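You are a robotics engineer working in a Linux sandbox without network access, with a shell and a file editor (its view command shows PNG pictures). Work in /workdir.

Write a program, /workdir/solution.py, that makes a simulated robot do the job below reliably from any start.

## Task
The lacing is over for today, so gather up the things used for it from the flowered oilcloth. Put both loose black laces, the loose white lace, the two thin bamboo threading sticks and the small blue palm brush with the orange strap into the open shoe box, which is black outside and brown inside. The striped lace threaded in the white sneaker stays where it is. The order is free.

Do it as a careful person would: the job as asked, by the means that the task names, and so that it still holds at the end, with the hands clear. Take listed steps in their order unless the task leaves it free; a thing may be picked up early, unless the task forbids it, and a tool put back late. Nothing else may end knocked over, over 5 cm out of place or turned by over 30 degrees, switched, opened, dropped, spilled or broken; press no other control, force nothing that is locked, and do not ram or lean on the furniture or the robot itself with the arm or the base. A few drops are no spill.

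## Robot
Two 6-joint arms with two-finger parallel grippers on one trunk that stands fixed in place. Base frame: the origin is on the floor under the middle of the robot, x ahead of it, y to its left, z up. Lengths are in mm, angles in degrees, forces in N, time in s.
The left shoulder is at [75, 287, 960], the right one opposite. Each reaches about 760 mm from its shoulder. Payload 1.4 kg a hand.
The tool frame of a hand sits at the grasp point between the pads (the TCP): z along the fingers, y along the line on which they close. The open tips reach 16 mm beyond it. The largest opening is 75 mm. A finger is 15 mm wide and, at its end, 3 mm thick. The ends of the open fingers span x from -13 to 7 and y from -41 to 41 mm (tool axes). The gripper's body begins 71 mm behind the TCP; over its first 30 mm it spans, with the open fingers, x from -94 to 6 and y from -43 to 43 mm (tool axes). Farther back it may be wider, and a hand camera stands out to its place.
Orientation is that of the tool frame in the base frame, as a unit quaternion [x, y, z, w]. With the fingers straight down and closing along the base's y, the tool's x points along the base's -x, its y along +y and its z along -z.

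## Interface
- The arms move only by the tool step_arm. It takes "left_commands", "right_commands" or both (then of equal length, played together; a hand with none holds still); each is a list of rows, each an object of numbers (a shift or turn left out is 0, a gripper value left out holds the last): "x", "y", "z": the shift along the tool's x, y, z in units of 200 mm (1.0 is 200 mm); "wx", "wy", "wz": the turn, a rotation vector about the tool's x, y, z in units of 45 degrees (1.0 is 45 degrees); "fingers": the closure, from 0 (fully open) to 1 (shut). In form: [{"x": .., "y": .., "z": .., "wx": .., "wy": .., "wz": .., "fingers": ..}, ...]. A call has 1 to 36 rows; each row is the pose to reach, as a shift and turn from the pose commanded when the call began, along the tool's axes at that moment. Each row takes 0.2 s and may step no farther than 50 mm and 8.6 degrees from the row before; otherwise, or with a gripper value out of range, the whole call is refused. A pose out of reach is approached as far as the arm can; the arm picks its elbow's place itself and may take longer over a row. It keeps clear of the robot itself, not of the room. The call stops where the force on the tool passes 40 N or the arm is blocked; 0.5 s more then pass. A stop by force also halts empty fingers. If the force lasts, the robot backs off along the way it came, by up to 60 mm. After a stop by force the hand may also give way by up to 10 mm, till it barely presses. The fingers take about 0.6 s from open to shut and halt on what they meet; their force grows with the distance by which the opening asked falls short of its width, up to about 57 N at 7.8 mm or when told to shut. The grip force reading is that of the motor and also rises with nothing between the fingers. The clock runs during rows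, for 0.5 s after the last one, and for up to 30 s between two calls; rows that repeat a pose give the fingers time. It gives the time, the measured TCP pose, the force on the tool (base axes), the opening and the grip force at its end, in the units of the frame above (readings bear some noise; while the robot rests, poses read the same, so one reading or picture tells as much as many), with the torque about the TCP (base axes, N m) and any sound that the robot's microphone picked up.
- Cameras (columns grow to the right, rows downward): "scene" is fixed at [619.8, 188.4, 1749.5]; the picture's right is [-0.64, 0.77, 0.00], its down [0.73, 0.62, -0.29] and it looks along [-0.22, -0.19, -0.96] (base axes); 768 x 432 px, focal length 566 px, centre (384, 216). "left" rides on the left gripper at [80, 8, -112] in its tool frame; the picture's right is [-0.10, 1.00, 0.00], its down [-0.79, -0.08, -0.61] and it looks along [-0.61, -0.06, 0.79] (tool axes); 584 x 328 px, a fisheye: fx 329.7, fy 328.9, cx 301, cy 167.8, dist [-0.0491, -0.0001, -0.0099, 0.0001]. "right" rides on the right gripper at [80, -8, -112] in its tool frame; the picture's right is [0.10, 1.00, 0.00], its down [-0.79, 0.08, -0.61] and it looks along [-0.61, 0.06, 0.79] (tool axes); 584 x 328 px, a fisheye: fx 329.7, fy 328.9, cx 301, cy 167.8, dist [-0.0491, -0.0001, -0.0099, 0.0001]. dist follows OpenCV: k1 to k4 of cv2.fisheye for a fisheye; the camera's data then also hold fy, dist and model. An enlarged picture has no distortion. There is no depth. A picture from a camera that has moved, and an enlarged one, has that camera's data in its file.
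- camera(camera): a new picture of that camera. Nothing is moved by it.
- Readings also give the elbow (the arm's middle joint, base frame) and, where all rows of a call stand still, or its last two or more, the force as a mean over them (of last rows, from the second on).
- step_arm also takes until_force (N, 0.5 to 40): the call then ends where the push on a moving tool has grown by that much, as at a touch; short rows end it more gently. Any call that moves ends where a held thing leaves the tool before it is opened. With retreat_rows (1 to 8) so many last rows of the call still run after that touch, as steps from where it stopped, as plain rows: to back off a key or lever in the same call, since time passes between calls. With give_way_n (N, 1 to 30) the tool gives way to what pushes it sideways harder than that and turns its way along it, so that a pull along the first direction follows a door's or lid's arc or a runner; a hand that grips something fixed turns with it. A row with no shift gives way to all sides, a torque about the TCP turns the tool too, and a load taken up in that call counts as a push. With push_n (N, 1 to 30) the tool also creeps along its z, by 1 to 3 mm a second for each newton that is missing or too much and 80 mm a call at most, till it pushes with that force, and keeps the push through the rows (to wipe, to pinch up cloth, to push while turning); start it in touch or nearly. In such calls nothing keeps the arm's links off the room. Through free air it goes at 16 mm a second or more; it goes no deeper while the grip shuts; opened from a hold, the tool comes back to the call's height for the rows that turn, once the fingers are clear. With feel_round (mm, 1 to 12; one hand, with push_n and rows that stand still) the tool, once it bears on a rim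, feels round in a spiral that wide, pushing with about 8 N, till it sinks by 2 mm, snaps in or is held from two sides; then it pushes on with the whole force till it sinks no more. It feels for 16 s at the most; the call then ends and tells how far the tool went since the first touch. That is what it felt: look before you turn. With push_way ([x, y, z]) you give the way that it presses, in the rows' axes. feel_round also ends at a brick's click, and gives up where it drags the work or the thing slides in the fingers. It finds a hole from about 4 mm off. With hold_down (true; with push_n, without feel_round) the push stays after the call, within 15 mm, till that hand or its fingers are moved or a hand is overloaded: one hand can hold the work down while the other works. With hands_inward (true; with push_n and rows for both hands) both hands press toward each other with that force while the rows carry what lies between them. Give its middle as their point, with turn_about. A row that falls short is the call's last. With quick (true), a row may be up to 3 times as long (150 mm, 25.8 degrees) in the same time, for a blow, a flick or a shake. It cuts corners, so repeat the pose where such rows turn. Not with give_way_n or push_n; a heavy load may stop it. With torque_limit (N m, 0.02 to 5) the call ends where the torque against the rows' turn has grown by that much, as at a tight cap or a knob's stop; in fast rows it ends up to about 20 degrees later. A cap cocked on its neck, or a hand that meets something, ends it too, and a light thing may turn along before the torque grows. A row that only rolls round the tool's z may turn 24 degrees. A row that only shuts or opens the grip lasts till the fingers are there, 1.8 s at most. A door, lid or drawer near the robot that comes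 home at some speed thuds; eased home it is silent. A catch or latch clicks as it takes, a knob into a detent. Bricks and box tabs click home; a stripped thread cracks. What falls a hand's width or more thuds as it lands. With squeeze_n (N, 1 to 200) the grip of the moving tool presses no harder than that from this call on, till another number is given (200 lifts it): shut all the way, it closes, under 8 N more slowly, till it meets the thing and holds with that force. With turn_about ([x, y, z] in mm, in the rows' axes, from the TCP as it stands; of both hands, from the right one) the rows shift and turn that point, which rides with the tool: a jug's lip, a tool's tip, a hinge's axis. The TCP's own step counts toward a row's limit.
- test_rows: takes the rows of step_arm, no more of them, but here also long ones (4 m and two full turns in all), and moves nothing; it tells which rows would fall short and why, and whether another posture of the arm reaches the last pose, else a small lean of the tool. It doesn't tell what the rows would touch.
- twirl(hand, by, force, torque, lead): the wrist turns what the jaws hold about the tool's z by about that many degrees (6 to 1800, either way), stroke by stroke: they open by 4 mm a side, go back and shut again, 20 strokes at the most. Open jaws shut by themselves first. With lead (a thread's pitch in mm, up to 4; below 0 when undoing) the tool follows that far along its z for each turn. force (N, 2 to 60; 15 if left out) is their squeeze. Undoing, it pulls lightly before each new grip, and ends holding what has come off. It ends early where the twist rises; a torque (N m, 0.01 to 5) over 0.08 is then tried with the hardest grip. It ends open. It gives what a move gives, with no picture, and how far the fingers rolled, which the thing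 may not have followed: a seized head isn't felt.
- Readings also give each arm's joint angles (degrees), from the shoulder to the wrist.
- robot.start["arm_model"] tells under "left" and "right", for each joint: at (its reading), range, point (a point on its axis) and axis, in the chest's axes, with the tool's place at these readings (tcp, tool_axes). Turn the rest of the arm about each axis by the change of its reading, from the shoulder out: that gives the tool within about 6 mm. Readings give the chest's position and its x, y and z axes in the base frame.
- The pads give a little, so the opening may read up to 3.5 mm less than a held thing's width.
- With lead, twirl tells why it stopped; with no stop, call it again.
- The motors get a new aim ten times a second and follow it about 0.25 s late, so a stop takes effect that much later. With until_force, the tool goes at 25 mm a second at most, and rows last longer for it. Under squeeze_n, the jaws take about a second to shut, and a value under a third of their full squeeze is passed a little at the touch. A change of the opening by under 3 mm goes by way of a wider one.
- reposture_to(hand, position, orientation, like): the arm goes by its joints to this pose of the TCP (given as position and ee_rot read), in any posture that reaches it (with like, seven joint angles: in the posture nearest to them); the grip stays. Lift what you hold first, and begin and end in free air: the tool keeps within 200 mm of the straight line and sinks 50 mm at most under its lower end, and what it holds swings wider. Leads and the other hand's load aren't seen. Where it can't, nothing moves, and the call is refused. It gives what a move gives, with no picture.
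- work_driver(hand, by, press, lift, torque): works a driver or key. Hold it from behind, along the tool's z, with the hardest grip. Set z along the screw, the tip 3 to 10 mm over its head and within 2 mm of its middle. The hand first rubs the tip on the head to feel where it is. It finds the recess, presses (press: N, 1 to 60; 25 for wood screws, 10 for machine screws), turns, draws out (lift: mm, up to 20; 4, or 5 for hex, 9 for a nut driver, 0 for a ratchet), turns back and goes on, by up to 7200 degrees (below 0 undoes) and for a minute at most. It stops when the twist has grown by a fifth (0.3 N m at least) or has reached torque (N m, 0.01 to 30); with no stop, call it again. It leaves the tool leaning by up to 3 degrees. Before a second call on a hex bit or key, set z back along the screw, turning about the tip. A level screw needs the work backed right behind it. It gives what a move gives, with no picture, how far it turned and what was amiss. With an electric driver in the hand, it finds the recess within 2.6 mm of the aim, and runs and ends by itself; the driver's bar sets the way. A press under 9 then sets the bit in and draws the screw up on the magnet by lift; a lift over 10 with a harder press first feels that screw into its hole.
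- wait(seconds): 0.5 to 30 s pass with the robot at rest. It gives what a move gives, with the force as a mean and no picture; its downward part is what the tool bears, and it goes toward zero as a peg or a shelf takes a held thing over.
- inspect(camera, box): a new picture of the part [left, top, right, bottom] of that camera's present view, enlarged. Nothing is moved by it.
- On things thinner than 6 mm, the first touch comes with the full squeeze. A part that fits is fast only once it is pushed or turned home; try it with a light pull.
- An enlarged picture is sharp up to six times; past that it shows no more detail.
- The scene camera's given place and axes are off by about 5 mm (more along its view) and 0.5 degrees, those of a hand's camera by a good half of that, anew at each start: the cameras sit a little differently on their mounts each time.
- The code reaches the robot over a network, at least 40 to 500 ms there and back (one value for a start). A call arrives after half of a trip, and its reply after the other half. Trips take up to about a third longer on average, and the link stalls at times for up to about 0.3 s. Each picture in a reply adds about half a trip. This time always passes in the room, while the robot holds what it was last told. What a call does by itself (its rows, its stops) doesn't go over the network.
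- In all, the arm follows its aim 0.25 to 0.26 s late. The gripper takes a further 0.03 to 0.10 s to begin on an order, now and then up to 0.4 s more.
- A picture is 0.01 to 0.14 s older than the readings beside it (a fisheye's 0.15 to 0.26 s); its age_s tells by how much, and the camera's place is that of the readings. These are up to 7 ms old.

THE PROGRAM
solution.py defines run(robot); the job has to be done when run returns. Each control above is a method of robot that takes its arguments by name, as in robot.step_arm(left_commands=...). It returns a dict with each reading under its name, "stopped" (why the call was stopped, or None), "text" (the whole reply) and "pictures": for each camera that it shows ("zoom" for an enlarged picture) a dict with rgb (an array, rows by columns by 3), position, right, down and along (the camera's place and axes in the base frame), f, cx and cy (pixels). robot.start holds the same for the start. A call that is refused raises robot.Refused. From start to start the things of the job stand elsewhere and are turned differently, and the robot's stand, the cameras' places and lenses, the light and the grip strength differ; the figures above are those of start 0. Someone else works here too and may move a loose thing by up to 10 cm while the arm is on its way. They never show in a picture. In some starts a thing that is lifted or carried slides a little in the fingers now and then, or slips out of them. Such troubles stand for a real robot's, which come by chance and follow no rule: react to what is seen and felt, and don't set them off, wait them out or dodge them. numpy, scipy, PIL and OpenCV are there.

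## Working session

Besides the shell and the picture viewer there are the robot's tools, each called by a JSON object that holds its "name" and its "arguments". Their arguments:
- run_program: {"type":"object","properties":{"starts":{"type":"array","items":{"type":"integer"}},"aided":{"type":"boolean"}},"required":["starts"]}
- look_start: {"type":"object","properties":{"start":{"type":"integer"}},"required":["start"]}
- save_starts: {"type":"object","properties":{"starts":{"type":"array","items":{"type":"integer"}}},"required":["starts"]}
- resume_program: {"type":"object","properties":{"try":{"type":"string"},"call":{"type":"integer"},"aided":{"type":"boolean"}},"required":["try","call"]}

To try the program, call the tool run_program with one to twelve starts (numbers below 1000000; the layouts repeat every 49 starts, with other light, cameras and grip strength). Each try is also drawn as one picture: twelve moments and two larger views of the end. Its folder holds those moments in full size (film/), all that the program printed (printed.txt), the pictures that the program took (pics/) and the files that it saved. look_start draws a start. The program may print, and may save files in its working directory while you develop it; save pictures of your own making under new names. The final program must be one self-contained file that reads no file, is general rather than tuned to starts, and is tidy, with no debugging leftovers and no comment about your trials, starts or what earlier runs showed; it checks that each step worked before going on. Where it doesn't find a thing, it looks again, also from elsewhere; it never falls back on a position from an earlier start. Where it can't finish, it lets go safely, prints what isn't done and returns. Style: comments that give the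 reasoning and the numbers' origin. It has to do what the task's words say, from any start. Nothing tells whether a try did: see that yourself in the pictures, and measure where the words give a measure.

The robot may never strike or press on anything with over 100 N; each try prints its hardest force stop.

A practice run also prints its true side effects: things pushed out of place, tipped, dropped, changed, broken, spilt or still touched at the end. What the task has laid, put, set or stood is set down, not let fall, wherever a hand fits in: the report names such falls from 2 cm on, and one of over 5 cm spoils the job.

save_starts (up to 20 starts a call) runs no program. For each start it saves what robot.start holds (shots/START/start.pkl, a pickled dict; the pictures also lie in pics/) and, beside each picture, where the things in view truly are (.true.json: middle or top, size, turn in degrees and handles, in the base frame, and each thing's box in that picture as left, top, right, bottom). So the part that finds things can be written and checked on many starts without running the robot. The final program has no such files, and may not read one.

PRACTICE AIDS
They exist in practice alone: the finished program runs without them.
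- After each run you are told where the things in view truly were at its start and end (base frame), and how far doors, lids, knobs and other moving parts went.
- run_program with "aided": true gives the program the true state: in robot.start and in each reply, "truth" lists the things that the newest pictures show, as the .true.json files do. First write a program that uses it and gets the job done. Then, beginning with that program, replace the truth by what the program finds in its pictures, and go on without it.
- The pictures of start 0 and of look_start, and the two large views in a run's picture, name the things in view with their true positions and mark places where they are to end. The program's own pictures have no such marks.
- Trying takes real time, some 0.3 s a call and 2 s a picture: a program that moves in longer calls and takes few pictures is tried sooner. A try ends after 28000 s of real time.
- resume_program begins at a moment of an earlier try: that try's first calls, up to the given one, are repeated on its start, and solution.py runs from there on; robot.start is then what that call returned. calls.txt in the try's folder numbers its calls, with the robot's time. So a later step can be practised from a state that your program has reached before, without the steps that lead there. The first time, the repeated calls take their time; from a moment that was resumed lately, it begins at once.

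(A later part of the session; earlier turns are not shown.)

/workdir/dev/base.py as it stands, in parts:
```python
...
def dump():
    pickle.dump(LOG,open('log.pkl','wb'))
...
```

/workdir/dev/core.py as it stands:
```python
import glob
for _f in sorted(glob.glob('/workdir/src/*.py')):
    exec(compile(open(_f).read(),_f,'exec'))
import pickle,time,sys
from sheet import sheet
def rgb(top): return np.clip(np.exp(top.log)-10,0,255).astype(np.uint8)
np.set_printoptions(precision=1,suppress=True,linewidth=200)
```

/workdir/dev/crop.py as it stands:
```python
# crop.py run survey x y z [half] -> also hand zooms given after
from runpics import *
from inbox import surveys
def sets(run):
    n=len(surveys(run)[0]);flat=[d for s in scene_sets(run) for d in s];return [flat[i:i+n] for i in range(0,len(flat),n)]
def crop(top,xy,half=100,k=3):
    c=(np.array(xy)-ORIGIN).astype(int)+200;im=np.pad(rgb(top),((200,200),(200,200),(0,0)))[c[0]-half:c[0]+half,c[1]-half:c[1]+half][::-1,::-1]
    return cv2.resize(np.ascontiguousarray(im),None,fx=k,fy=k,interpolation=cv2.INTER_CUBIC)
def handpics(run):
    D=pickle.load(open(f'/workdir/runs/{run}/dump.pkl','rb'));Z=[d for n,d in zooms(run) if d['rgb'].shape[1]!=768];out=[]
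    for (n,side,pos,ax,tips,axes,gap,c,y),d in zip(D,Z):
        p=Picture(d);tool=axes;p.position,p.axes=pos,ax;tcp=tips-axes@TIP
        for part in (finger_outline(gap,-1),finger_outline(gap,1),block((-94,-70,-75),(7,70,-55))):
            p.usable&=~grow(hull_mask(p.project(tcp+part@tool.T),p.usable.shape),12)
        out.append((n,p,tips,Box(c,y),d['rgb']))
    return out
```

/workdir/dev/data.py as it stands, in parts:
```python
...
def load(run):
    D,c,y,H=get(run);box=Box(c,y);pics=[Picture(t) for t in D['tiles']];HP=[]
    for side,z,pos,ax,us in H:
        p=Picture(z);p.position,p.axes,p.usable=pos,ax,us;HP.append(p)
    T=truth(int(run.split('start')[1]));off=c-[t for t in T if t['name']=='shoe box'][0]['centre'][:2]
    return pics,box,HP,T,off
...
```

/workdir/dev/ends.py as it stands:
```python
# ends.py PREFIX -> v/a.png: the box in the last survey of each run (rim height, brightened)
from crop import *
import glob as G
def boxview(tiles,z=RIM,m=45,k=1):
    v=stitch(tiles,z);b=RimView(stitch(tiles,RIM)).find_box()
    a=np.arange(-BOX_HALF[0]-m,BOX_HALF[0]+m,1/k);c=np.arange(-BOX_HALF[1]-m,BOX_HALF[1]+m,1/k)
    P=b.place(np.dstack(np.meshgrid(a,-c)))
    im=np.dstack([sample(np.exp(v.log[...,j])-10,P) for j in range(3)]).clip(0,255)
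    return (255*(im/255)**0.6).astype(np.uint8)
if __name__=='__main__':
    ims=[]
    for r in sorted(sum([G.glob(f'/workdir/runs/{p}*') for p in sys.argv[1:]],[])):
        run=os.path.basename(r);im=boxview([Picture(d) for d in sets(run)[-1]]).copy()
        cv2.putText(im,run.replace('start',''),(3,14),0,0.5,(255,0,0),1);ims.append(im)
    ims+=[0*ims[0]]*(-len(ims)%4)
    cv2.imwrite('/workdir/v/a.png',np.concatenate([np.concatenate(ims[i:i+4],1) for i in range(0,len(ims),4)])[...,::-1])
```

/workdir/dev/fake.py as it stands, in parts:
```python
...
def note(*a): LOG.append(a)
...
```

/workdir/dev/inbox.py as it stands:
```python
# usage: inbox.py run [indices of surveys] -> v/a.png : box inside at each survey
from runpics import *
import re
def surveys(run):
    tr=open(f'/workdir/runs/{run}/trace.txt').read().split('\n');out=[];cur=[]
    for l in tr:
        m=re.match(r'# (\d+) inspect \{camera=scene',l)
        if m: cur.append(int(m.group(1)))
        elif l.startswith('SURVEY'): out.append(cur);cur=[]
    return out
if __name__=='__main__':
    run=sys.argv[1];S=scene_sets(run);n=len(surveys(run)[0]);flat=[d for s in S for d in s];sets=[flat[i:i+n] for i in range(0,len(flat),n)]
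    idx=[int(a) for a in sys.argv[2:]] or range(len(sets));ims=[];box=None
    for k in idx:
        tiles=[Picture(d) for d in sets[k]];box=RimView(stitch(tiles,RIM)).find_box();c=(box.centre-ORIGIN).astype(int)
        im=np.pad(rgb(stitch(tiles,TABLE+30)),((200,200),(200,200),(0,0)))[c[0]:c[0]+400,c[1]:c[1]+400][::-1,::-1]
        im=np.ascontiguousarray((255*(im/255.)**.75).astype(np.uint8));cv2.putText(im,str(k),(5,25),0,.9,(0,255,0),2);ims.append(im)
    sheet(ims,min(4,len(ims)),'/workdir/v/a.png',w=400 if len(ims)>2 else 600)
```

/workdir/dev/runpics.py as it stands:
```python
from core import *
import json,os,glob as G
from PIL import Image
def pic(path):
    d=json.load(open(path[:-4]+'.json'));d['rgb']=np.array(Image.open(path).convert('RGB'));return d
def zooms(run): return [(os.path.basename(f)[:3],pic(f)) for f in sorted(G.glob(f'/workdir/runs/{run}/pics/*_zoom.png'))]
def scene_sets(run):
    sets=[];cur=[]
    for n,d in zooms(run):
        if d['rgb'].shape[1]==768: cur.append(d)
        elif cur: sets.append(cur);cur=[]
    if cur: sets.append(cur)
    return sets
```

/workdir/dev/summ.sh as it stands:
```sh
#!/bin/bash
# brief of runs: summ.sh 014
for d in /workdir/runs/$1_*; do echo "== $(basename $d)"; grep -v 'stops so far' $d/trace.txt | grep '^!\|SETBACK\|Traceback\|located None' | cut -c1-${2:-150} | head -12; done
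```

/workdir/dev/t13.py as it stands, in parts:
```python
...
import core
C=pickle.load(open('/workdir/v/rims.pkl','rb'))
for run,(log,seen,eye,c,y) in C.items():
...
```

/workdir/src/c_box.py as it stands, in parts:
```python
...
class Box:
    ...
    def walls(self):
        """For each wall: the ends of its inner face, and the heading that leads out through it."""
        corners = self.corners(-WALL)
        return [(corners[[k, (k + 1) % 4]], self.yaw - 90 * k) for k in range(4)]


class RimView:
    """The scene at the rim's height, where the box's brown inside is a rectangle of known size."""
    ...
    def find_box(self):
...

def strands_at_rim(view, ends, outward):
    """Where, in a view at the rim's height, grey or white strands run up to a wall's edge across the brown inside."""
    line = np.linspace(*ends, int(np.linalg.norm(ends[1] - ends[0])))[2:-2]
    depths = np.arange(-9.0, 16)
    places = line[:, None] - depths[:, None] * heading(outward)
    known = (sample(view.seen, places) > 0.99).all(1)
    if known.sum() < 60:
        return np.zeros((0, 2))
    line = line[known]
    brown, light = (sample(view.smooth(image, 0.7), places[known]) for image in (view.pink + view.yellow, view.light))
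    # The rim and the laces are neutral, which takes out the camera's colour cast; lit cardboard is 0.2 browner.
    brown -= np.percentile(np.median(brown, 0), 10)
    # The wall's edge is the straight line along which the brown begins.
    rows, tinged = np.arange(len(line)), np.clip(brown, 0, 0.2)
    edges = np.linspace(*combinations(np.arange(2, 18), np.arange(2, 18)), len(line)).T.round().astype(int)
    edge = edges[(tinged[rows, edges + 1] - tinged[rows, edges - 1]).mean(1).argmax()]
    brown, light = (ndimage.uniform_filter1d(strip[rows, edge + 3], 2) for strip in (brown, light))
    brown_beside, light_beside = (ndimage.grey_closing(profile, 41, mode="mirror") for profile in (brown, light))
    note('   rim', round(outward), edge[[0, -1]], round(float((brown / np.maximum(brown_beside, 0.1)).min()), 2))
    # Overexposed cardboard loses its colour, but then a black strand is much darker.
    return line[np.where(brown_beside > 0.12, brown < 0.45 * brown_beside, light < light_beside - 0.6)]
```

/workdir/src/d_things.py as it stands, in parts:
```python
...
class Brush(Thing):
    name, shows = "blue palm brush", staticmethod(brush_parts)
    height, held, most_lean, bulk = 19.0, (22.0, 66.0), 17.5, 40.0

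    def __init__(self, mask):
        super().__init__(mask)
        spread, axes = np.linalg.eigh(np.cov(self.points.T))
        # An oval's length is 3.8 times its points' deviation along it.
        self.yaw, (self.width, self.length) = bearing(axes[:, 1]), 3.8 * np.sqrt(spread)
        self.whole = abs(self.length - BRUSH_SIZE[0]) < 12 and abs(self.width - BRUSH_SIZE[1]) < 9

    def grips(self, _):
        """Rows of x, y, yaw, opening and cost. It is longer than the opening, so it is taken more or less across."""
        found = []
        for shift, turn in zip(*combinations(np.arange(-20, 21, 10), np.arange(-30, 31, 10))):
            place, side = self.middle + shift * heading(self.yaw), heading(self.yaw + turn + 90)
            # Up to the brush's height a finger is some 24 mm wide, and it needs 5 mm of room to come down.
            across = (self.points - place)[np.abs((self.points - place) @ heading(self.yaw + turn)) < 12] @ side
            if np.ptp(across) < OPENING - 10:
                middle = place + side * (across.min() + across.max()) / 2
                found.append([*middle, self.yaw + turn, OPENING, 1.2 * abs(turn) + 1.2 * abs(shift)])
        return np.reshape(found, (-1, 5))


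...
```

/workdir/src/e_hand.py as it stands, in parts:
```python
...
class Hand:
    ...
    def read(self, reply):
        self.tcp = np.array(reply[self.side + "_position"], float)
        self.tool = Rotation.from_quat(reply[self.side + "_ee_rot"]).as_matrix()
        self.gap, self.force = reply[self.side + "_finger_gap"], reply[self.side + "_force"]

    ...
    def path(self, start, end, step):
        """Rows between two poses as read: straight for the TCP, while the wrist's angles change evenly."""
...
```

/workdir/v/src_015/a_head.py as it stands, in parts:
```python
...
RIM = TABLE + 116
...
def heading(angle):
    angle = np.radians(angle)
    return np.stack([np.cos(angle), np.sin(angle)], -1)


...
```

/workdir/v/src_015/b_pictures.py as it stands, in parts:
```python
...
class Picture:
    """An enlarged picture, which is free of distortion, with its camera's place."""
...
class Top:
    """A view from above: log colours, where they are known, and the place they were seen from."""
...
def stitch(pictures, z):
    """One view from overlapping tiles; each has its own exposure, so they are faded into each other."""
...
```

View /workdir/v/a.png

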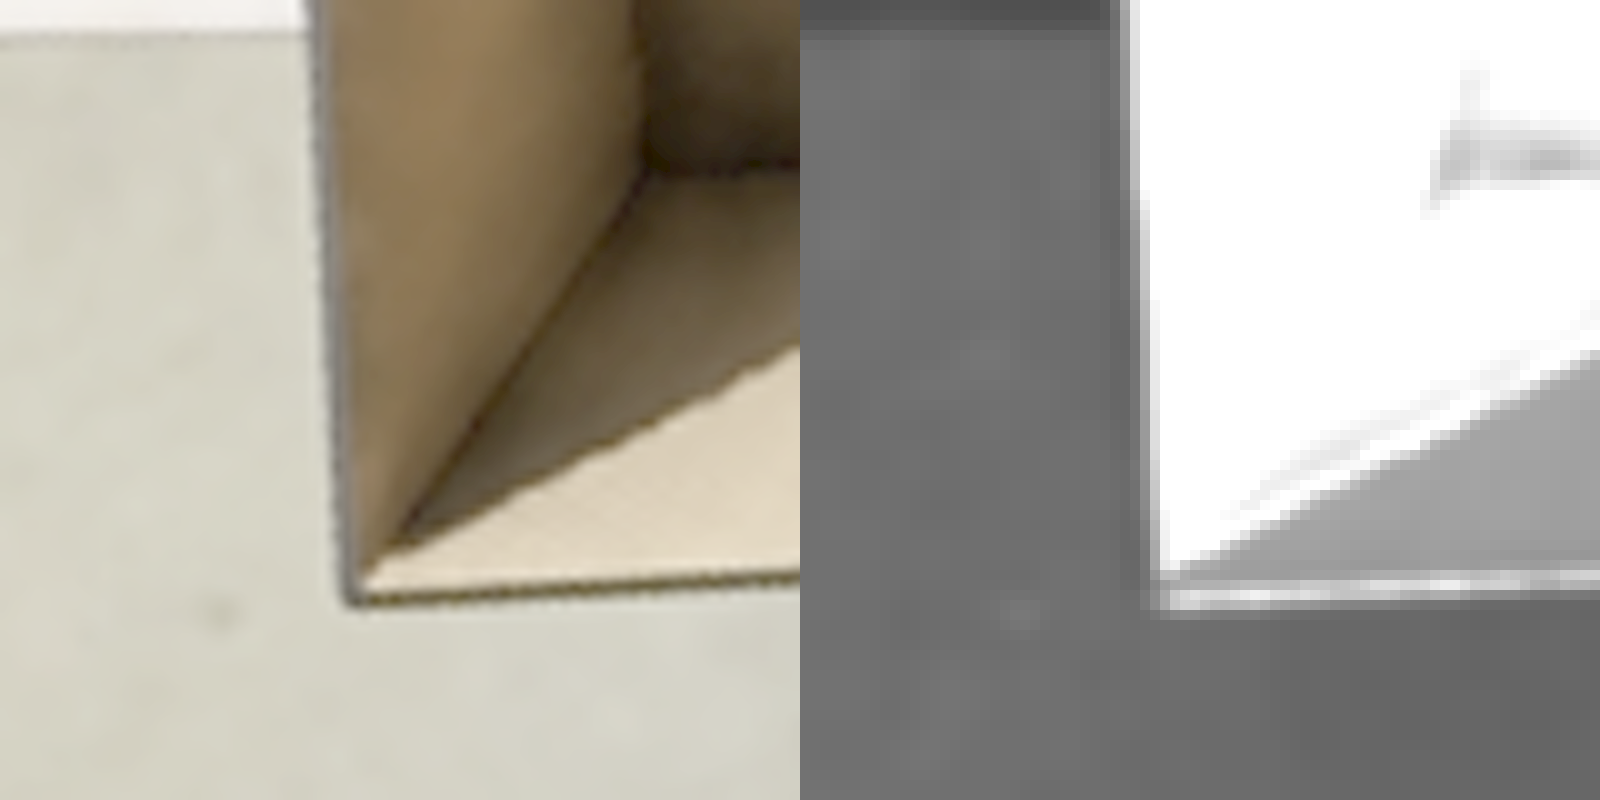

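```bash
cd /workdir/dev; cat > t15.py <<'E'
from crop import *
import core,glob as G,inspect
C=pickle.load(open('/workdir/v/rims.pkl','rb'))
for r in sorted(G.glob('/workdir/runs/018_*')):
    run=os.path.basename(r)
    if run in C: continue
    v=stitch([Picture(d) for d in sets(run)[-1]],RIM);b=RimView(v).find_box()
    C[run]=(v.log.astype(np.float16),v.seen,v.eye,b.centre,b.yaw)
pickle.dump(C,open('/workdir/v/rims.pkl','wb'))
src=open('/workdir/src/c_box.py').read()
src=src[src.index('def strands_at_rim'):]
src=src[:src.index("    note('   rim'")]+"    return line,brown,brown_beside,light,light_beside\n"
exec(src)
for run,(log,seen,eye,c,y) in C.items():
    v=Top(log.astype(np.float32),seen,eye);b=Box(c,y);out=[]
    for ends,o in b.walls():
        face=(ends[0]-eye[:2])@heading(o)*116/(eye[2]-RIM)
        if face<10: continue
        line,br,bb,l,lb=strands_at_rim(v,ends,o)
        q=br/np.maximum(bb,0.1);k=q.argmin()
        if q[k]<0.62: out.append('f%d at %d/%d q%.2f br %.2f/%.2f dl %.2f n%d'%(face,k,len(q),q[k],br[k],bb[k],l[k]-np.median(l[max(k-12,0):k+12]),(q<0.45).sum()))
    if out: print(run,' | '.join(out))
E
python3 t15.py
```

```text
014_start4 f40 at 84/181 q0.60 br 0.06/0.07 dl -0.02 n0
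015_start1 f34 at 94/181 q0.17 br 0.11/0.66 dl -0.17 n6
015_start13 f43 at 300/301 q0.61 br 0.37/0.61 dl 0.56 n0
015_start16 f15 at 94/181 q0.19 br 0.02/0.04 dl 0.01 n102 | f28 at 264/301 q0.59 br 0.06/0.06 dl -0.00 n0
015_start21 f13 at 15/181 q-0.11 br -0.06/0.56 dl 0.11 n5 | f14 at 59/181 q0.51 br 0.05/0.06 dl 0.00 n0
015_start28 f39 at 133/181 q0.58 br 0.06/0.07 dl 0.00 n0
015_start5 f12 at 72/300 q0.55 br 0.05/0.06 dl 0.00 n0
018_start1 f34 at 0/181 q0.40 br 0.29/0.73 dl 0.87 n2
018_start21 f13 at 0/180 q0.56 br 0.32/0.57 dl 0.59 n0 | f14 at 80/180 q0.48 br 0.05/0.06 dl -0.00 n0
```

```bash
cd /workdir; python3 - <<'E'
import re
p='src/c_box.py';s=open(p).read()
s=s.replace("""    # Overexposed cardboard loses its colour, but then a black strand is much darker.
    return line[np.where(brown_beside > 0.12, brown < 0.45 * brown_beside, light < light_beside - 0.6)]""",
"""    # A sunlit patch on a shaded wall is paler too, but still brown. Overexposed cardboard loses its colour,
    # but then a black strand is much darker.
    grey = brown < np.minimum(0.45 * brown_beside, 0.2)
    return line[np.where(brown_beside > 0.12, grey, light < light_beside - 0.6)]""")
open(p,'w').write(s)
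p='src/d_things.py';s=open(p).read()
s=s.replace("height, held, most_lean, bulk = 19.0, (22.0, 66.0), 17.5, 40.0","height, held, most_lean = 19.0, (22.0, 66.0), 17.5\n    bulk = 120.0  # what is let go on top of it falls 3 cm")
open(p,'w').write(s)
E
grep -B2 -h 'left the tool' runs/0*/trace.txt | grep -v '^--' | cut -c1-170 | head -40; cd dev; python3 build.py x_log.py; python3 fake.py 1 3 8 2>&1 | tail -20 | cut -c1-220
```

```text
# 163 t=261.1 r 16 d [  17.7   45.7 -162.7] -> (616.1 -253.1 889.6) F (12 0.3 0.2) gap 49.3 54.9 
# 164 t=268.2 r 36 d [181.8 -78.5  -5.2] -> (543.4 -111.9 902.3) F (1.5 0.7 0.8) gap 0 39 
! 164 stopped in row 32 (right hand): the held thing left the tool; the commanded pose is now the measured one (stopped in row 32 (right hand): the held thing left the to
SETBACK the right arm stopped: stopped in row 32 (right hand): the held thing left the tool; the commanded pose is now the measured one
  down True [308.5 284.1 721.2] [305.6 284.8 720. ] 720.89
# 138 t=212.9 l 6 d [0. 0. 0.] -> (322.3 266.3 736.8) F (0.3 -0.9 0.3) gap 8.6 0.4 {squeeze_n=20}
! 138 stopped in row 2 (left hand): the held thing left the tool; the commanded pose is now the measured one (stopped in row 2 (left hand): the held thing left the tool; 
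# 139 t=214.3 l 2 d [0. 0. 0.] -> (336.4 274.3 739.8) F (2.2 1.1 2.9) gap 74.8 0.1 {squeeze_n=200}
SETBACK the left arm stopped: stopped in row 2 (left hand): the held thing left the tool; the commanded pose is now the measured one
 1 | blue  c16 p5 l0 >c10 z724 | black c38 p0 l0 >c21 z724 top1236 | black c38 p0 l0 >c29 z724 top1236 | bambo RAKE | short c44 p20 l-10 >c45 z725 | tails 24 24 24 v+, 38 28 31 v+, 28 31 24 v+, 28 38 28 v+,
 3 | blue  c59 p-35 l8 >c56 z727 | black c38 p0 l0 >c14 z724 top1236 | black c38 p0 l0 >c22 z724 top1236 | bambo c0 p0 l0 >c26 z723 | short RAKE | tails 24 24 31 v+, 54 57 38 v+, 24 24 24 v+, 39 39 39 v+,
 8 | blue  c4 p-5 l0 >c58 z728 | black c38 p0 l0 >c26 z726 top1236 | black c38 p0 l0 >c34 z726 top1236 | bambo c28 p40 l0 >c54 z727 | short c8 p0 l-2 >c66 z730 | tails 39 39 34 v+, 24 24 - v+, - - - v+, - 31 28 v+,
```

```bash
cd /workdir; ls runs | grep '^01[4-9]' | sed 's/.*start//' | sort -n | uniq | tr '\n' ' '
```

```text
0 1 2 3 4 5 6 7 8 9 11 13 15 16 17 21 28 34 
```

{"name": "run_program", "arguments": {"starts": [6,9,10,12,14,18,19,20,22,23,24,32]}}

```text
start 6: the program ran to its end; ended at 690 s after 364 calls; force stops 0; side effects: none; picture: runs/019_start6/film.png
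truly, at the start (base frame, mm): black lace middle [370.0, 271.0, 725.0]; shoe box middle [428.0, 15.0, 778.0], turned -162.0 degrees; black lace middle [495.0, 275.0, 725.0]; bamboo lacing stick middle [456.0, -177.0, 722.0], turned 7.0 degrees; short bamboo stick middle [412.0, 168.0, 722.0], turned 175.0 degrees; white lace middle [369.0, -252.0, 727.0]; blue palm brush middle [462.0, -255.0, 734.0], turned 83.0 degrees
truly, at the end (base frame, mm): black lace middle [492.0, 54.0, 731.0]; shoe box middle [428.0, 15.0, 778.0], turned -162.0 degrees; black lace middle [492.0, 53.0, 735.0]; bamboo lacing stick middle [406.0, -18.0, 726.0], turned 18.0 degrees; short bamboo stick middle [486.0, 69.0, 737.0], turned -145.0 degrees; white lace middle [387.0, 47.0, 729.0]; blue palm brush middle [400.0, 33.0, 748.0], turned -74.0 degrees
All six things are in the box.

start 9: the program ran to its end; ended at 604 s after 328 calls; force stops 0; side effects: none; picture: runs/019_start9/film.png
truly, at the start (base frame, mm): black lace middle [420.0, 221.0, 725.0]; shoe box middle [498.0, -70.0, 778.0], turned -1.0 degrees; black lace middle [545.0, 225.0, 725.0]; bamboo lacing stick middle [422.0, -189.0, 722.0], turned 11.0 degrees; short bamboo stick middle [386.0, 109.0, 722.0], turned 151.0 degrees; white lace middle [419.0, -302.0, 727.0]; blue palm brush middle [509.0, -348.0, 734.0], turned -73.0 degrees
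truly, at the end (base frame, mm): black lace middle [544.0, -50.0, 729.0]; shoe box middle [498.0, -70.0, 778.0], turned -1.0 degrees; black lace middle [559.0, -79.0, 732.0]; bamboo lacing stick middle [532.0, -21.0, 735.0], turned 15.0 degrees; short bamboo stick middle [504.0, -96.0, 726.0], turned 176.0 degrees; white lace middle [394.0, -80.0, 729.0]; blue palm brush middle [411.0, -66.0, 750.0], turned 180.0 degrees
All six things are in the box.

start 10: the program ran to its end; ended at 672 s after 401 calls; force stops 0; side effects: none; picture: runs/019_start10/film.png
truly, at the start (base frame, mm): black lace middle [420.0, 271.0, 725.0]; shoe box middle [504.0, -13.0, 778.0], turned 6.0 degrees; black lace middle [545.0, 275.0, 725.0]; bamboo lacing stick middle [464.0, -150.0, 722.0], turned -5.0 degrees; short bamboo stick middle [460.0, 155.0, 722.0], turned -20.0 degrees; white lace middle [419.0, -253.0, 727.0]; blue palm brush middle [493.0, -255.0, 734.0], turned -85.0 degrees
truly, at the end (base frame, mm): black lace middle [571.0, 12.0, 732.0]; shoe box middle [504.0, -13.0, 778.0], turned 6.0 degrees; black lace middle [580.0, 2.0, 739.0]; bamboo lacing stick middle [573.0, -22.0, 745.0], turned 144.0 degrees; short bamboo stick middle [467.0, -4.0, 726.0], turned -145.0 degrees; white lace middle [553.0, -15.0, 731.0]; blue palm brush middle [478.0, -47.0, 738.0], turned 95.0 degrees
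Trying again: the fingers did not reach the cloth beside the bamboo stick.
Trying again: the blue palm brush has been moved.
All six things are in the box.

start 12: the program ran to its end; ended at 742 s after 365 calls; force stops 0; side effects: none; picture: runs/019_start12/film.png
truly, at the start (base frame, mm): black lace middle [320.0, 321.0, 725.0]; shoe box middle [393.0, 44.0, 778.0], turned 177.0 degrees; black lace middle [445.0, 325.0, 725.0]; bamboo lacing stick middle [339.0, -115.0, 722.0], turned -7.0 degrees; short bamboo stick middle [319.0, 194.0, 722.0], turned 162.0 degrees; white lace middle [319.0, -203.0, 727.0]; blue palm brush middle [508.0, -129.0, 735.0], turned -48.0 degrees
truly, at the end (base frame, mm): black lace middle [464.0, 61.0, 734.0]; shoe box middle [393.0, 46.0, 778.0], turned 177.0 degrees; black lace middle [471.0, 31.0, 738.0]; bamboo lacing stick middle [447.0, 114.0, 726.0], turned 8.0 degrees; short bamboo stick middle [454.0, 12.0, 734.0], turned 172.0 degrees; white lace middle [472.0, 61.0, 730.0]; blue palm brush middle [374.0, 46.0, 738.0], turned -4.0 degrees
Trying again: the left arm stopped: short of its goal.
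Trying again: the left arm stopped: short of its goal.
Trying again: the left arm stopped: short of its goal.
All six things are in the box.

start 14: the program ran to its end; ended at 576 s after 337 calls; force stops 0; side effects: short bamboo stick was let fall 2 cm into its place; picture: runs/019_start14/film.png
truly, at the start (base frame, mm): black lace middle [320.0, 221.0, 725.0]; shoe box middle [376.0, -55.0, 778.0], turned -175.0 degrees; black lace middle [445.0, 225.0, 725.0]; bamboo lacing stick middle [381.0, -303.0, 722.0], turned -90.0 degrees; short bamboo stick middle [350.0, 127.0, 722.0], turned 32.0 degrees; white lace middle [319.0, -303.0, 727.0]; blue palm brush middle [487.0, -273.0, 734.0], turned 154.0 degrees
truly, at the end (base frame, mm): black lace middle [443.0, -48.0, 733.0]; shoe box middle [376.0, -55.0, 778.0], turned -175.0 degrees; black lace middle [464.0, -61.0, 739.0]; bamboo lacing stick middle [415.0, 3.0, 726.0], turned -171.0 degrees; short bamboo stick middle [285.0, -86.0, 726.0], turned 56.0 degrees; white lace middle [460.0, -97.0, 731.0]; blue palm brush middle [361.0, -55.0, 738.0], turned -173.0 degrees
All six things are in the box.

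start 18: the program ran to its end; ended at 689 s after 363 calls; force stops 0; side effects: none; picture: runs/019_start18/film.png
truly, at the start (base frame, mm): black lace middle [370.0, 221.0, 725.0]; shoe box middle [439.0, -47.0, 778.0], turned -173.0 degrees; black lace middle [495.0, 225.0, 725.0]; bamboo lacing stick middle [458.0, -314.0, 722.0], turned 94.0 degrees; short bamboo stick middle [350.0, 92.0, 722.0], turned -168.0 degrees; white lace middle [369.0, -303.0, 727.0]; blue palm brush middle [559.0, -327.0, 734.0], turned 102.0 degrees
truly, at the end (base frame, mm): black lace middle [468.0, -57.0, 735.0]; shoe box middle [439.0, -47.0, 778.0], turned -173.0 degrees; black lace middle [460.0, -30.0, 739.0]; bamboo lacing stick middle [462.0, -16.0, 726.0], turned -23.0 degrees; short bamboo stick middle [451.0, -82.0, 726.0], turned -157.0 degrees; white lace middle [482.0, 2.0, 732.0]; blue palm brush middle [364.0, -54.0, 738.0], turned 7.0 degrees
All six things are in the box.

start 19: the program ran to its end; ended at 621 s after 350 calls; force stops 0; side effects: none; picture: runs/019_start19/film.png
truly, at the start (base frame, mm): black lace middle [320.0, 271.0, 725.0]; shoe box middle [368.0, 4.0, 778.0], turned -8.0 degrees; black lace middle [445.0, 275.0, 725.0]; bamboo lacing stick middle [324.0, -147.0, 722.0], turned 1.0 degrees; short bamboo stick middle [315.0, 188.0, 722.0], turned -25.0 degrees; white lace middle [319.0, -252.0, 727.0]; blue palm brush middle [413.0, -206.0, 734.0], turned 157.0 degrees
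truly, at the end (base frame, mm): black lace middle [467.0, 30.0, 733.0]; shoe box middle [368.0, 4.0, 778.0], turned -8.0 degrees; black lace middle [454.0, 18.0, 743.0]; bamboo lacing stick middle [315.0, 47.0, 740.0], turned 141.0 degrees; short bamboo stick middle [288.0, -14.0, 726.0], turned 22.0 degrees; white lace middle [288.0, 11.0, 733.0]; blue palm brush middle [398.0, -1.0, 738.0], turned 171.0 degrees
All six things are in the box.

start 20: the program ran to its end; ended at 644 s after 374 calls; force stops 0; side effects: none; picture: runs/019_start20/film.png
truly, at the start (base frame, mm): black lace middle [370.0, 221.0, 725.0]; shoe box middle [455.0, -66.0, 778.0], turned -8.0 degrees; black lace middle [495.0, 225.0, 725.0]; bamboo lacing stick middle [410.0, -215.0, 722.0], turned -180.0 degrees; short bamboo stick middle [338.0, 137.0, 722.0], turned 160.0 degrees; white lace middle [369.0, -302.0, 727.0]; blue palm brush middle [465.0, -341.0, 734.0], turned 149.0 degrees
truly, at the end (base frame, mm): black lace middle [532.0, -52.0, 734.0]; shoe box middle [450.0, -60.0, 778.0], turned -8.0 degrees; black lace middle [531.0, -78.0, 737.0]; bamboo lacing stick middle [411.0, 3.0, 728.0], turned 160.0 degrees; short bamboo stick middle [418.0, -46.0, 726.0], turned 22.0 degrees; white lace middle [493.0, -77.0, 730.0]; blue palm brush middle [421.0, -91.0, 738.0], turned -97.0 degrees
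Trying again: something is in the right hand's way.
All six things are in the box.

start 22: the program ran to its end; ended at 1076 s after 403 calls; force stops 0; side effects: none; picture: runs/019_start22/film.png
truly, at the start (base frame, mm): black lace middle [370.0, 271.0, 725.0]; shoe box middle [458.0, 17.0, 778.0], turned -180.0 degrees; black lace middle [495.0, 275.0, 725.0]; bamboo lacing stick middle [486.0, -147.0, 722.0], turned 21.0 degrees; short bamboo stick middle [345.0, 144.0, 722.0], turned 178.0 degrees; white lace middle [369.0, -253.0, 727.0]; blue palm brush middle [522.0, -268.0, 734.0], turned -1.0 degrees
truly, at the end (base frame, mm): black lace middle [456.0, -19.0, 735.0]; shoe box middle [458.0, 17.0, 778.0], turned 180.0 degrees; black lace middle [496.0, -12.0, 734.0]; bamboo lacing stick middle [499.0, 18.0, 726.0], turned 20.0 degrees; short bamboo stick middle [345.0, 144.0, 722.0], turned 178.0 degrees; white lace middle [445.0, 61.0, 731.0]; blue palm brush middle [380.0, 16.0, 738.0], turned -2.0 degrees
Trying again: the fingers missed the bamboo stick.
Trying again: something is in the right hand's way.
Trying again: something is in the right hand's way.
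Trying again: something is in the right hand's way.
Trying again: something is in the right hand's way.
Not set down in the box: 1 x black lace, 1 x bamboo stick

start 23: the program ran to its end; ended at 752 s after 482 calls; force stops 0; side effects: none; picture: runs/019_start23/film.png
truly, at the start (base frame, mm): black lace middle [420.0, 271.0, 725.0]; shoe box middle [532.0, -4.0, 778.0], turned 89.0 degrees; black lace middle [545.0, 275.0, 725.0]; bamboo lacing stick middle [469.0, -182.0, 722.0], turned -2.0 degrees; short bamboo stick middle [388.0, 108.0, 722.0], turned 76.0 degrees; white lace middle [419.0, -253.0, 727.0]; blue palm brush middle [557.0, -246.0, 734.0], turned 165.0 degrees
truly, at the end (base frame, mm): black lace middle [543.0, -95.0, 733.0]; shoe box middle [531.0, -4.0, 778.0], turned 89.0 degrees; black lace middle [586.0, 26.0, 737.0]; bamboo lacing stick middle [560.0, 37.0, 733.0], turned -76.0 degrees; short bamboo stick middle [565.0, 87.0, 726.0], turned 45.0 degrees; white lace middle [497.0, 87.0, 731.0]; blue palm brush middle [529.0, -34.0, 738.0], turned 103.0 degrees
All six things are in the box.

start 24: the program ran to its end; ended at 571 s after 315 calls; force stops 0; side effects: none; picture: runs/019_start24/film.png
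truly, at the start (base frame, mm): black lace middle [320.0, 221.0, 725.0]; shoe box middle [377.0, -42.0, 778.0], turned -166.0 degrees; black lace middle [445.0, 225.0, 725.0]; bamboo lacing stick middle [360.0, -215.0, 722.0], turned -180.0 degrees; short bamboo stick middle [374.0, 114.0, 722.0], turned -172.0 degrees; white lace middle [319.0, -303.0, 727.0]; blue palm brush middle [559.0, -342.0, 735.0], turned -165.0 degrees
truly, at the end (base frame, mm): black lace middle [296.0, -37.0, 736.0]; shoe box middle [377.0, -42.0, 778.0], turned -166.0 degrees; black lace middle [295.0, -23.0, 740.0]; bamboo lacing stick middle [356.0, -94.0, 726.0], turned -165.0 degrees; short bamboo stick middle [293.0, -25.0, 744.0], turned 157.0 degrees; white lace middle [286.0, -70.0, 731.0]; blue palm brush middle [390.0, -35.0, 738.0], turned -166.0 degrees
All six things are in the box.

start 32: the program ran to its end; ended at 704 s after 432 calls; force stops 0; side effects: none; picture: runs/019_start32/film.png
truly, at the start (base frame, mm): black lace middle [420.0, 271.0, 725.0]; shoe box middle [484.0, -4.0, 778.0], turned 166.0 degrees; black lace middle [545.0, 275.0, 725.0]; bamboo lacing stick middle [557.0, -168.0, 722.0], turned 164.0 degrees; short bamboo stick middle [443.0, 157.0, 722.0], turned 5.0 degrees; white lace middle [419.0, -252.0, 727.0]; blue palm brush middle [614.0, -257.0, 734.0], turned 108.0 degrees
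truly, at the end (base frame, mm): black lace middle [404.0, -5.0, 736.0]; shoe box middle [484.0, -4.0, 778.0], turned 166.0 degrees; black lace middle [418.0, -30.0, 742.0]; bamboo lacing stick middle [523.0, 36.0, 726.0], turned 165.0 degrees; short bamboo stick middle [431.0, 67.0, 726.0], turned -53.0 degrees; white lace middle [383.0, 4.0, 731.0]; blue palm brush middle [512.0, -25.0, 738.0], turned 150.0 degrees
Trying again: the fingers missed the bamboo stick.
All six things are in the box.
```

```bash
cd /workdir/dev; python3 ends.py 019; ./summ.sh 019 | grep -v 'located None'
```

```text
== 019_start10
SETBACK the fingers did not reach the cloth beside the bamboo stick
SETBACK the blue palm brush has been moved
== 019_start12
! 125  (left hand out of reach, approached as far as the arm can: row 4 (row 4: the arm would meet the robot's body; short by 5.0 mm and 0.0 degrees))
! 127  (left hand out of reach, approached as far as the arm can: row 1 (row 1: the arm would meet the robot's body; short by 7.0 mm and 0.0 degrees))
SETBACK the left arm stopped: short of its goal
! 292  (left hand out of reach, approached as far as the arm can: row 2 (row 2: the arm would meet the robot's body; short by 17.0 mm and 0.0 degrees)
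SETBACK the left arm stopped: short of its goal
! 301  (left hand out of reach, approached as far as the arm can: row 14 (row 14: the arm would meet the robot's body; short by 3.0 mm and 1.0 degrees
SETBACK the left arm stopped: short of its goal
== 019_start14
== 019_start18
! 155  (left hand out of reach, approached as far as the arm can: row 2 (row 2: the arm can't take that pose from this posture; short by 5.0 mm and 1.
== 019_start19
== 019_start20
SETBACK something is in the right hand's way
== 019_start22
SETBACK the fingers missed the bamboo stick
SETBACK something is in the right hand's way
SETBACK something is in the right hand's way
SETBACK something is in the right hand's way
SETBACK something is in the right hand's way
== 019_start23
SETBACK held the right hand's camera does not find the cloth's print
== 019_start24
== 019_start32
SETBACK the fingers missed the bamboo stick
SETBACK held the left arm stopped: short of its goal
SETBACK held something is in the left hand's way
== 019_start6
== 019_start9
```

View /workdir/v/a.png

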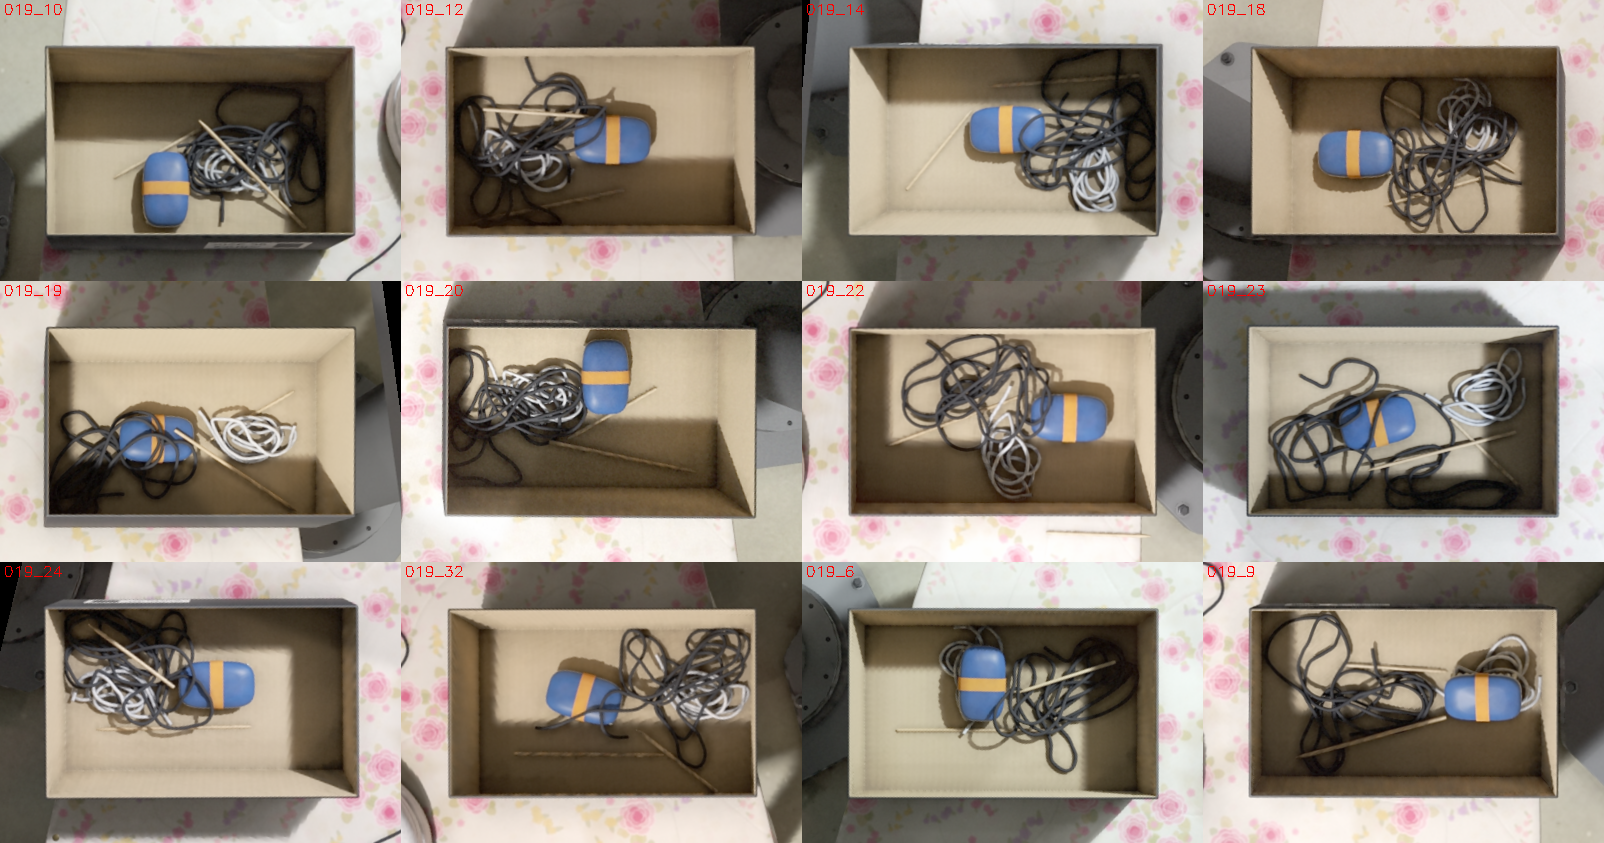

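```bash
cd /workdir/runs/019_start22; grep -v '^#' trace.txt | grep 'things\|FETCH\|SETBACK\|set \|down\|rake\|view' | cut -c1-260 | head -70
```

```text
  things ((blue palm brush [ 508.8 -256.5] 3497 True 82 0) (white lace [ 358.5 -242.1] 1538 True 0 0) (black lace [407.3 278.7] 4458 True 0 0) (bamboo stick [ 471.5 -137. ] 497 True 163 132.24) (bamboo stick [333.5 150.4] 319 True 104 83.01))
FETCH blue palm brush [ 508.8 -256.5] {hand=right tips=[ 508.8 -256.5  720. ] gap=75 cost=0 yaw=359.96 pitch=0 lean=0 floor=720}
  down True [ 507.8 -256.7  716.3] [ 508.8 -256.5  720. ] 716.16
  set False [368.5  25.8 731.8] [368.8  25.4 726.4] 47.6
  things ((white lace [ 358.5 -242.2] 1541 True 0 0) (black lace [407.5 278.6] 4478 True 0 0) (bamboo stick [ 472.2 -136.7] 500 True 164 132.03) (bamboo stick [332.9 150.4] 323 True 105 83.01))
FETCH bamboo stick [ 472.2 -136.7] {hand=right tips=[ 472.2 -136.7  720. ] gap=18 cost=17.5 yaw=21.39 pitch=25 lean=0 floor=722.54}
  down True [ 471.9 -136.9  718.2] [ 472.2 -136.7  720. ] 715.79
  set False [488.   32.9 732.4] [488.8  33.5 725.5] 2.8
  things ((white lace [ 358.5 -242.2] 1545 True 0 0) (black lace [407.4 278.8] 4466 True 0 0) (bamboo stick [334.  150.3] 316 True 103 82.35))
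FETCH white lace [ 358.5 -242.2] {hand=right tips=[ 360.4 -242.7  720. ] gap=75 cost=18.16 yaw=345 pitch=0 lean=0 floor=720}
  down True [ 363.  -242.2  717.3] [ 360.4 -242.7  720. ] 717.15
  set False [443.2  64.  738.4] [443.6  65.4 723.5] 7.6
  things ((black lace [407.4 278.7] 4455 True 0 0) (bamboo stick [332.7 150.4] 326 True 106 83.75))
  view [293.2 -66.7 836. ] -0.01 {hand=left tips=[276.7 -46.  956.4] gap=75 cost=24.48 yaw=255 pitch=-5 lean=10 floor=963.92}
FETCH black lace [407.4 278.7] {hand=left tips=[431.1 255.8 720. ] gap=75 cost=122.93 yaw=60 pitch=0 lean=0 floor=720}
  down True [429.8 256.3 722.1] [431.1 255.8 720. ] 721.61
  set False [489.   -6.2 741.7] [488.7  -6.2 726.7] 5.6
  things ((bamboo stick [332.7 150.4] 329 True 107 84.98))
  view [386.2 -67.1 836. ] 0.13 {hand=right tips=[379.4 -41.7 956.4] gap=75 cost=26.92 yaw=285 pitch=0 lean=0 floor=956.4}
  view [363.4 145.8 720. ] 0.13 {hand=left tips=[363.4 191.8 906.8] gap=75 cost=7.4 yaw=90 pitch=-30 lean=0 floor=909.84}
  things ((bamboo stick [327.7 151. ] 352 True 115 102.06))
  view [523.4 146.2 720. ] 0.13 {hand=left tips=[523.4 192.2 906.8] gap=75 cost=7.4 yaw=90 pitch=-30 lean=0 floor=909.84}
  things ((bamboo stick [318.  151.3] 294 True 96 86.93))
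  view [624.2  25.9 720. ] 90.13 None
  view [364.  -95.2 720. ] 0.13 {hand=right tips=[ 364.  -141.2  906.8] gap=75 cost=7.4 yaw=270 pitch=-30 lean=0 floor=909.84}
  things ()
  view [524.  -94.8 720. ] 0.13 {hand=right tips=[ 524.  -140.8  906.8] gap=75 cost=7.4 yaw=270 pitch=-30 lean=0 floor=909.84}
  things ()
  view [ 384.  -247.6  720. ] 0 {hand=right tips=[ 384.  -218.   910.1] gap=75 cost=3.01 yaw=90 pitch=-25 lean=0 floor=912.67}
  things ()
  view [384.  274.6 720. ] 0 {hand=left tips=[384.  304.1 910.1] gap=75 cost=3.01 yaw=90 pitch=-25 lean=0 floor=912.67}
  things ((bamboo stick [328.7 151.5] 351 True 115 100.79))
  view [ 594.  -247.6  720. ] 0 {hand=right tips=[ 561.  -277.1  907.2] gap=75 cost=10.44 yaw=270 pitch=-25 lean=10 floor=916.78}
  things ((bamboo stick [ 699.4 -155.9] 399 True 130 60.5) (bamboo stick [739.9 -58. ] 213 False 68 48.78))
  view [594.  274.6 720. ] 0 {hand=left tips=[579.2 300.1 910.1] gap=75 cost=10.51 yaw=120 pitch=-25 lean=0 floor=912.67}
  things ()
FETCH bamboo stick [332.7 150.4] {hand=right tips=[308.8 151.1 720. ] gap=18 cost=55.5 yaw=178.37 pitch=-30 lean=7.5 floor=724.54}
  down True [309.3 151.9 736.3] [308.8 151.1 720. ] 731.81
SETBACK the fingers missed the bamboo stick
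  things ((bamboo stick [333.  150.4] 326 True 106 84.08))
FETCH bamboo stick [333.  150.4] {hand=right tips=[309.  151.1 720. ] gap=18 cost=80.5 yaw=178.36 pitch=-30 lean=7.5 floor=724.54}
SETBACK something is in the right hand's way
  things ((bamboo stick [333.  150.4] 326 True 106 84.45))
  view [363.1 145.4 720. ] 0.31 {hand=left tips=[363.1 191.3 906.8] gap=75 cost=7.45 yaw=90 pitch=-30 lean=0 floor=909.84}
  things ((bamboo stick [328.5 151. ] 342 True 112 96.38))
  view [523.1 146.2 720. ] 0.31 {hand=left tips=[523.1 192.2 906.8] gap=75 cost=7.45 yaw=90 pitch=-30 lean=0 floor=909.84}
  things ((bamboo stick [319.8 151.3] 282 True 92 83.45))
  view [624.3  26.3 720. ] 90.31 None
  view [524.4 -94.8 720. ] 0.31 {hand=right tips=[ 524.4 -140.8  906.8] gap=75 cost=7.45 yaw=270 pitch=-30 lean=0 floor=909.84}
  things ()
  view [364.4 -95.6 720. ] 0.31 {hand=right tips=[ 364.4 -141.6  906.8] gap=75 cost=7.45 yaw=270 pitch=-30 lean=0 floor=909.84}
  things ()
  view [ 384.  -247.6  720. ] 0 {hand=right tips=[ 384.  -218.   910.1] gap=75 cost=3.01 yaw=90 pitch=-25 lean=0 floor=912.67}
  things ()
  view [384.  274.6 720. ] 0 {hand=left tips=[384.  304.1 910.1] gap=75 cost=3.01 yaw=90 pitch=-25 lean=0 floor=912.67}
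  things ((bamboo stick [328.1 151.5] 352 True 115 99.49))
  view [ 594.  -247.6  720. ] 0 {hand=right tips=[ 561.  -277.1  907.2] gap=75 cost=10.44 yaw=270 pitch=-25 lean=10 floor=916.78}
  things ((bamboo stick [740.  -58.6] 210 False 68 47.51))
  view [594.  274.6 720. ] 0 {hand=left tips=[579.2 300.1 910.1] gap=75 cost=10.51 yaw=120 pitch=-25 lean=0 floor=912.67}
  things ()
FETCH bamboo stick [333.  150.4] {hand=right tips=[309.  151.1 720. ] gap=18 cost=101.5 yaw=178.39 pitch=-35 lean=5 floor=724.47}
SETBACK something is in the right hand's way
  things ((bamboo stick [333.7 150.4] 320 True 104 82.07))
FETCH bamboo stick [333.7 150.4] {hand=right tips=[309.8 151.1 720. ] gap=18 cost=134 yaw=178.39 pitch=-35 lean=7.5 floor=724.98}
SETBACK something is in the right hand's way
  things ((bamboo stick [333.2 150.4] 322 True 105 83.1))
FETCH bamboo stick [333.2 150.4] {hand=right tips=[309.3 151.1 720. ] gap=18 cost=159 yaw=178.38 pitch=-35 lean=7.5 floor=724.98}
SETBACK something is in the right hand's way
  things ((bamboo stick [333.  150.4] 326 True 106 83.99))
  view [333.  150.4 720. ] -1.6 {hand=left tips=[333.  179.9 910.1] gap=75 cost=3.43 yaw=90 pitch=-25 lean=0 floor=912.67}
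```

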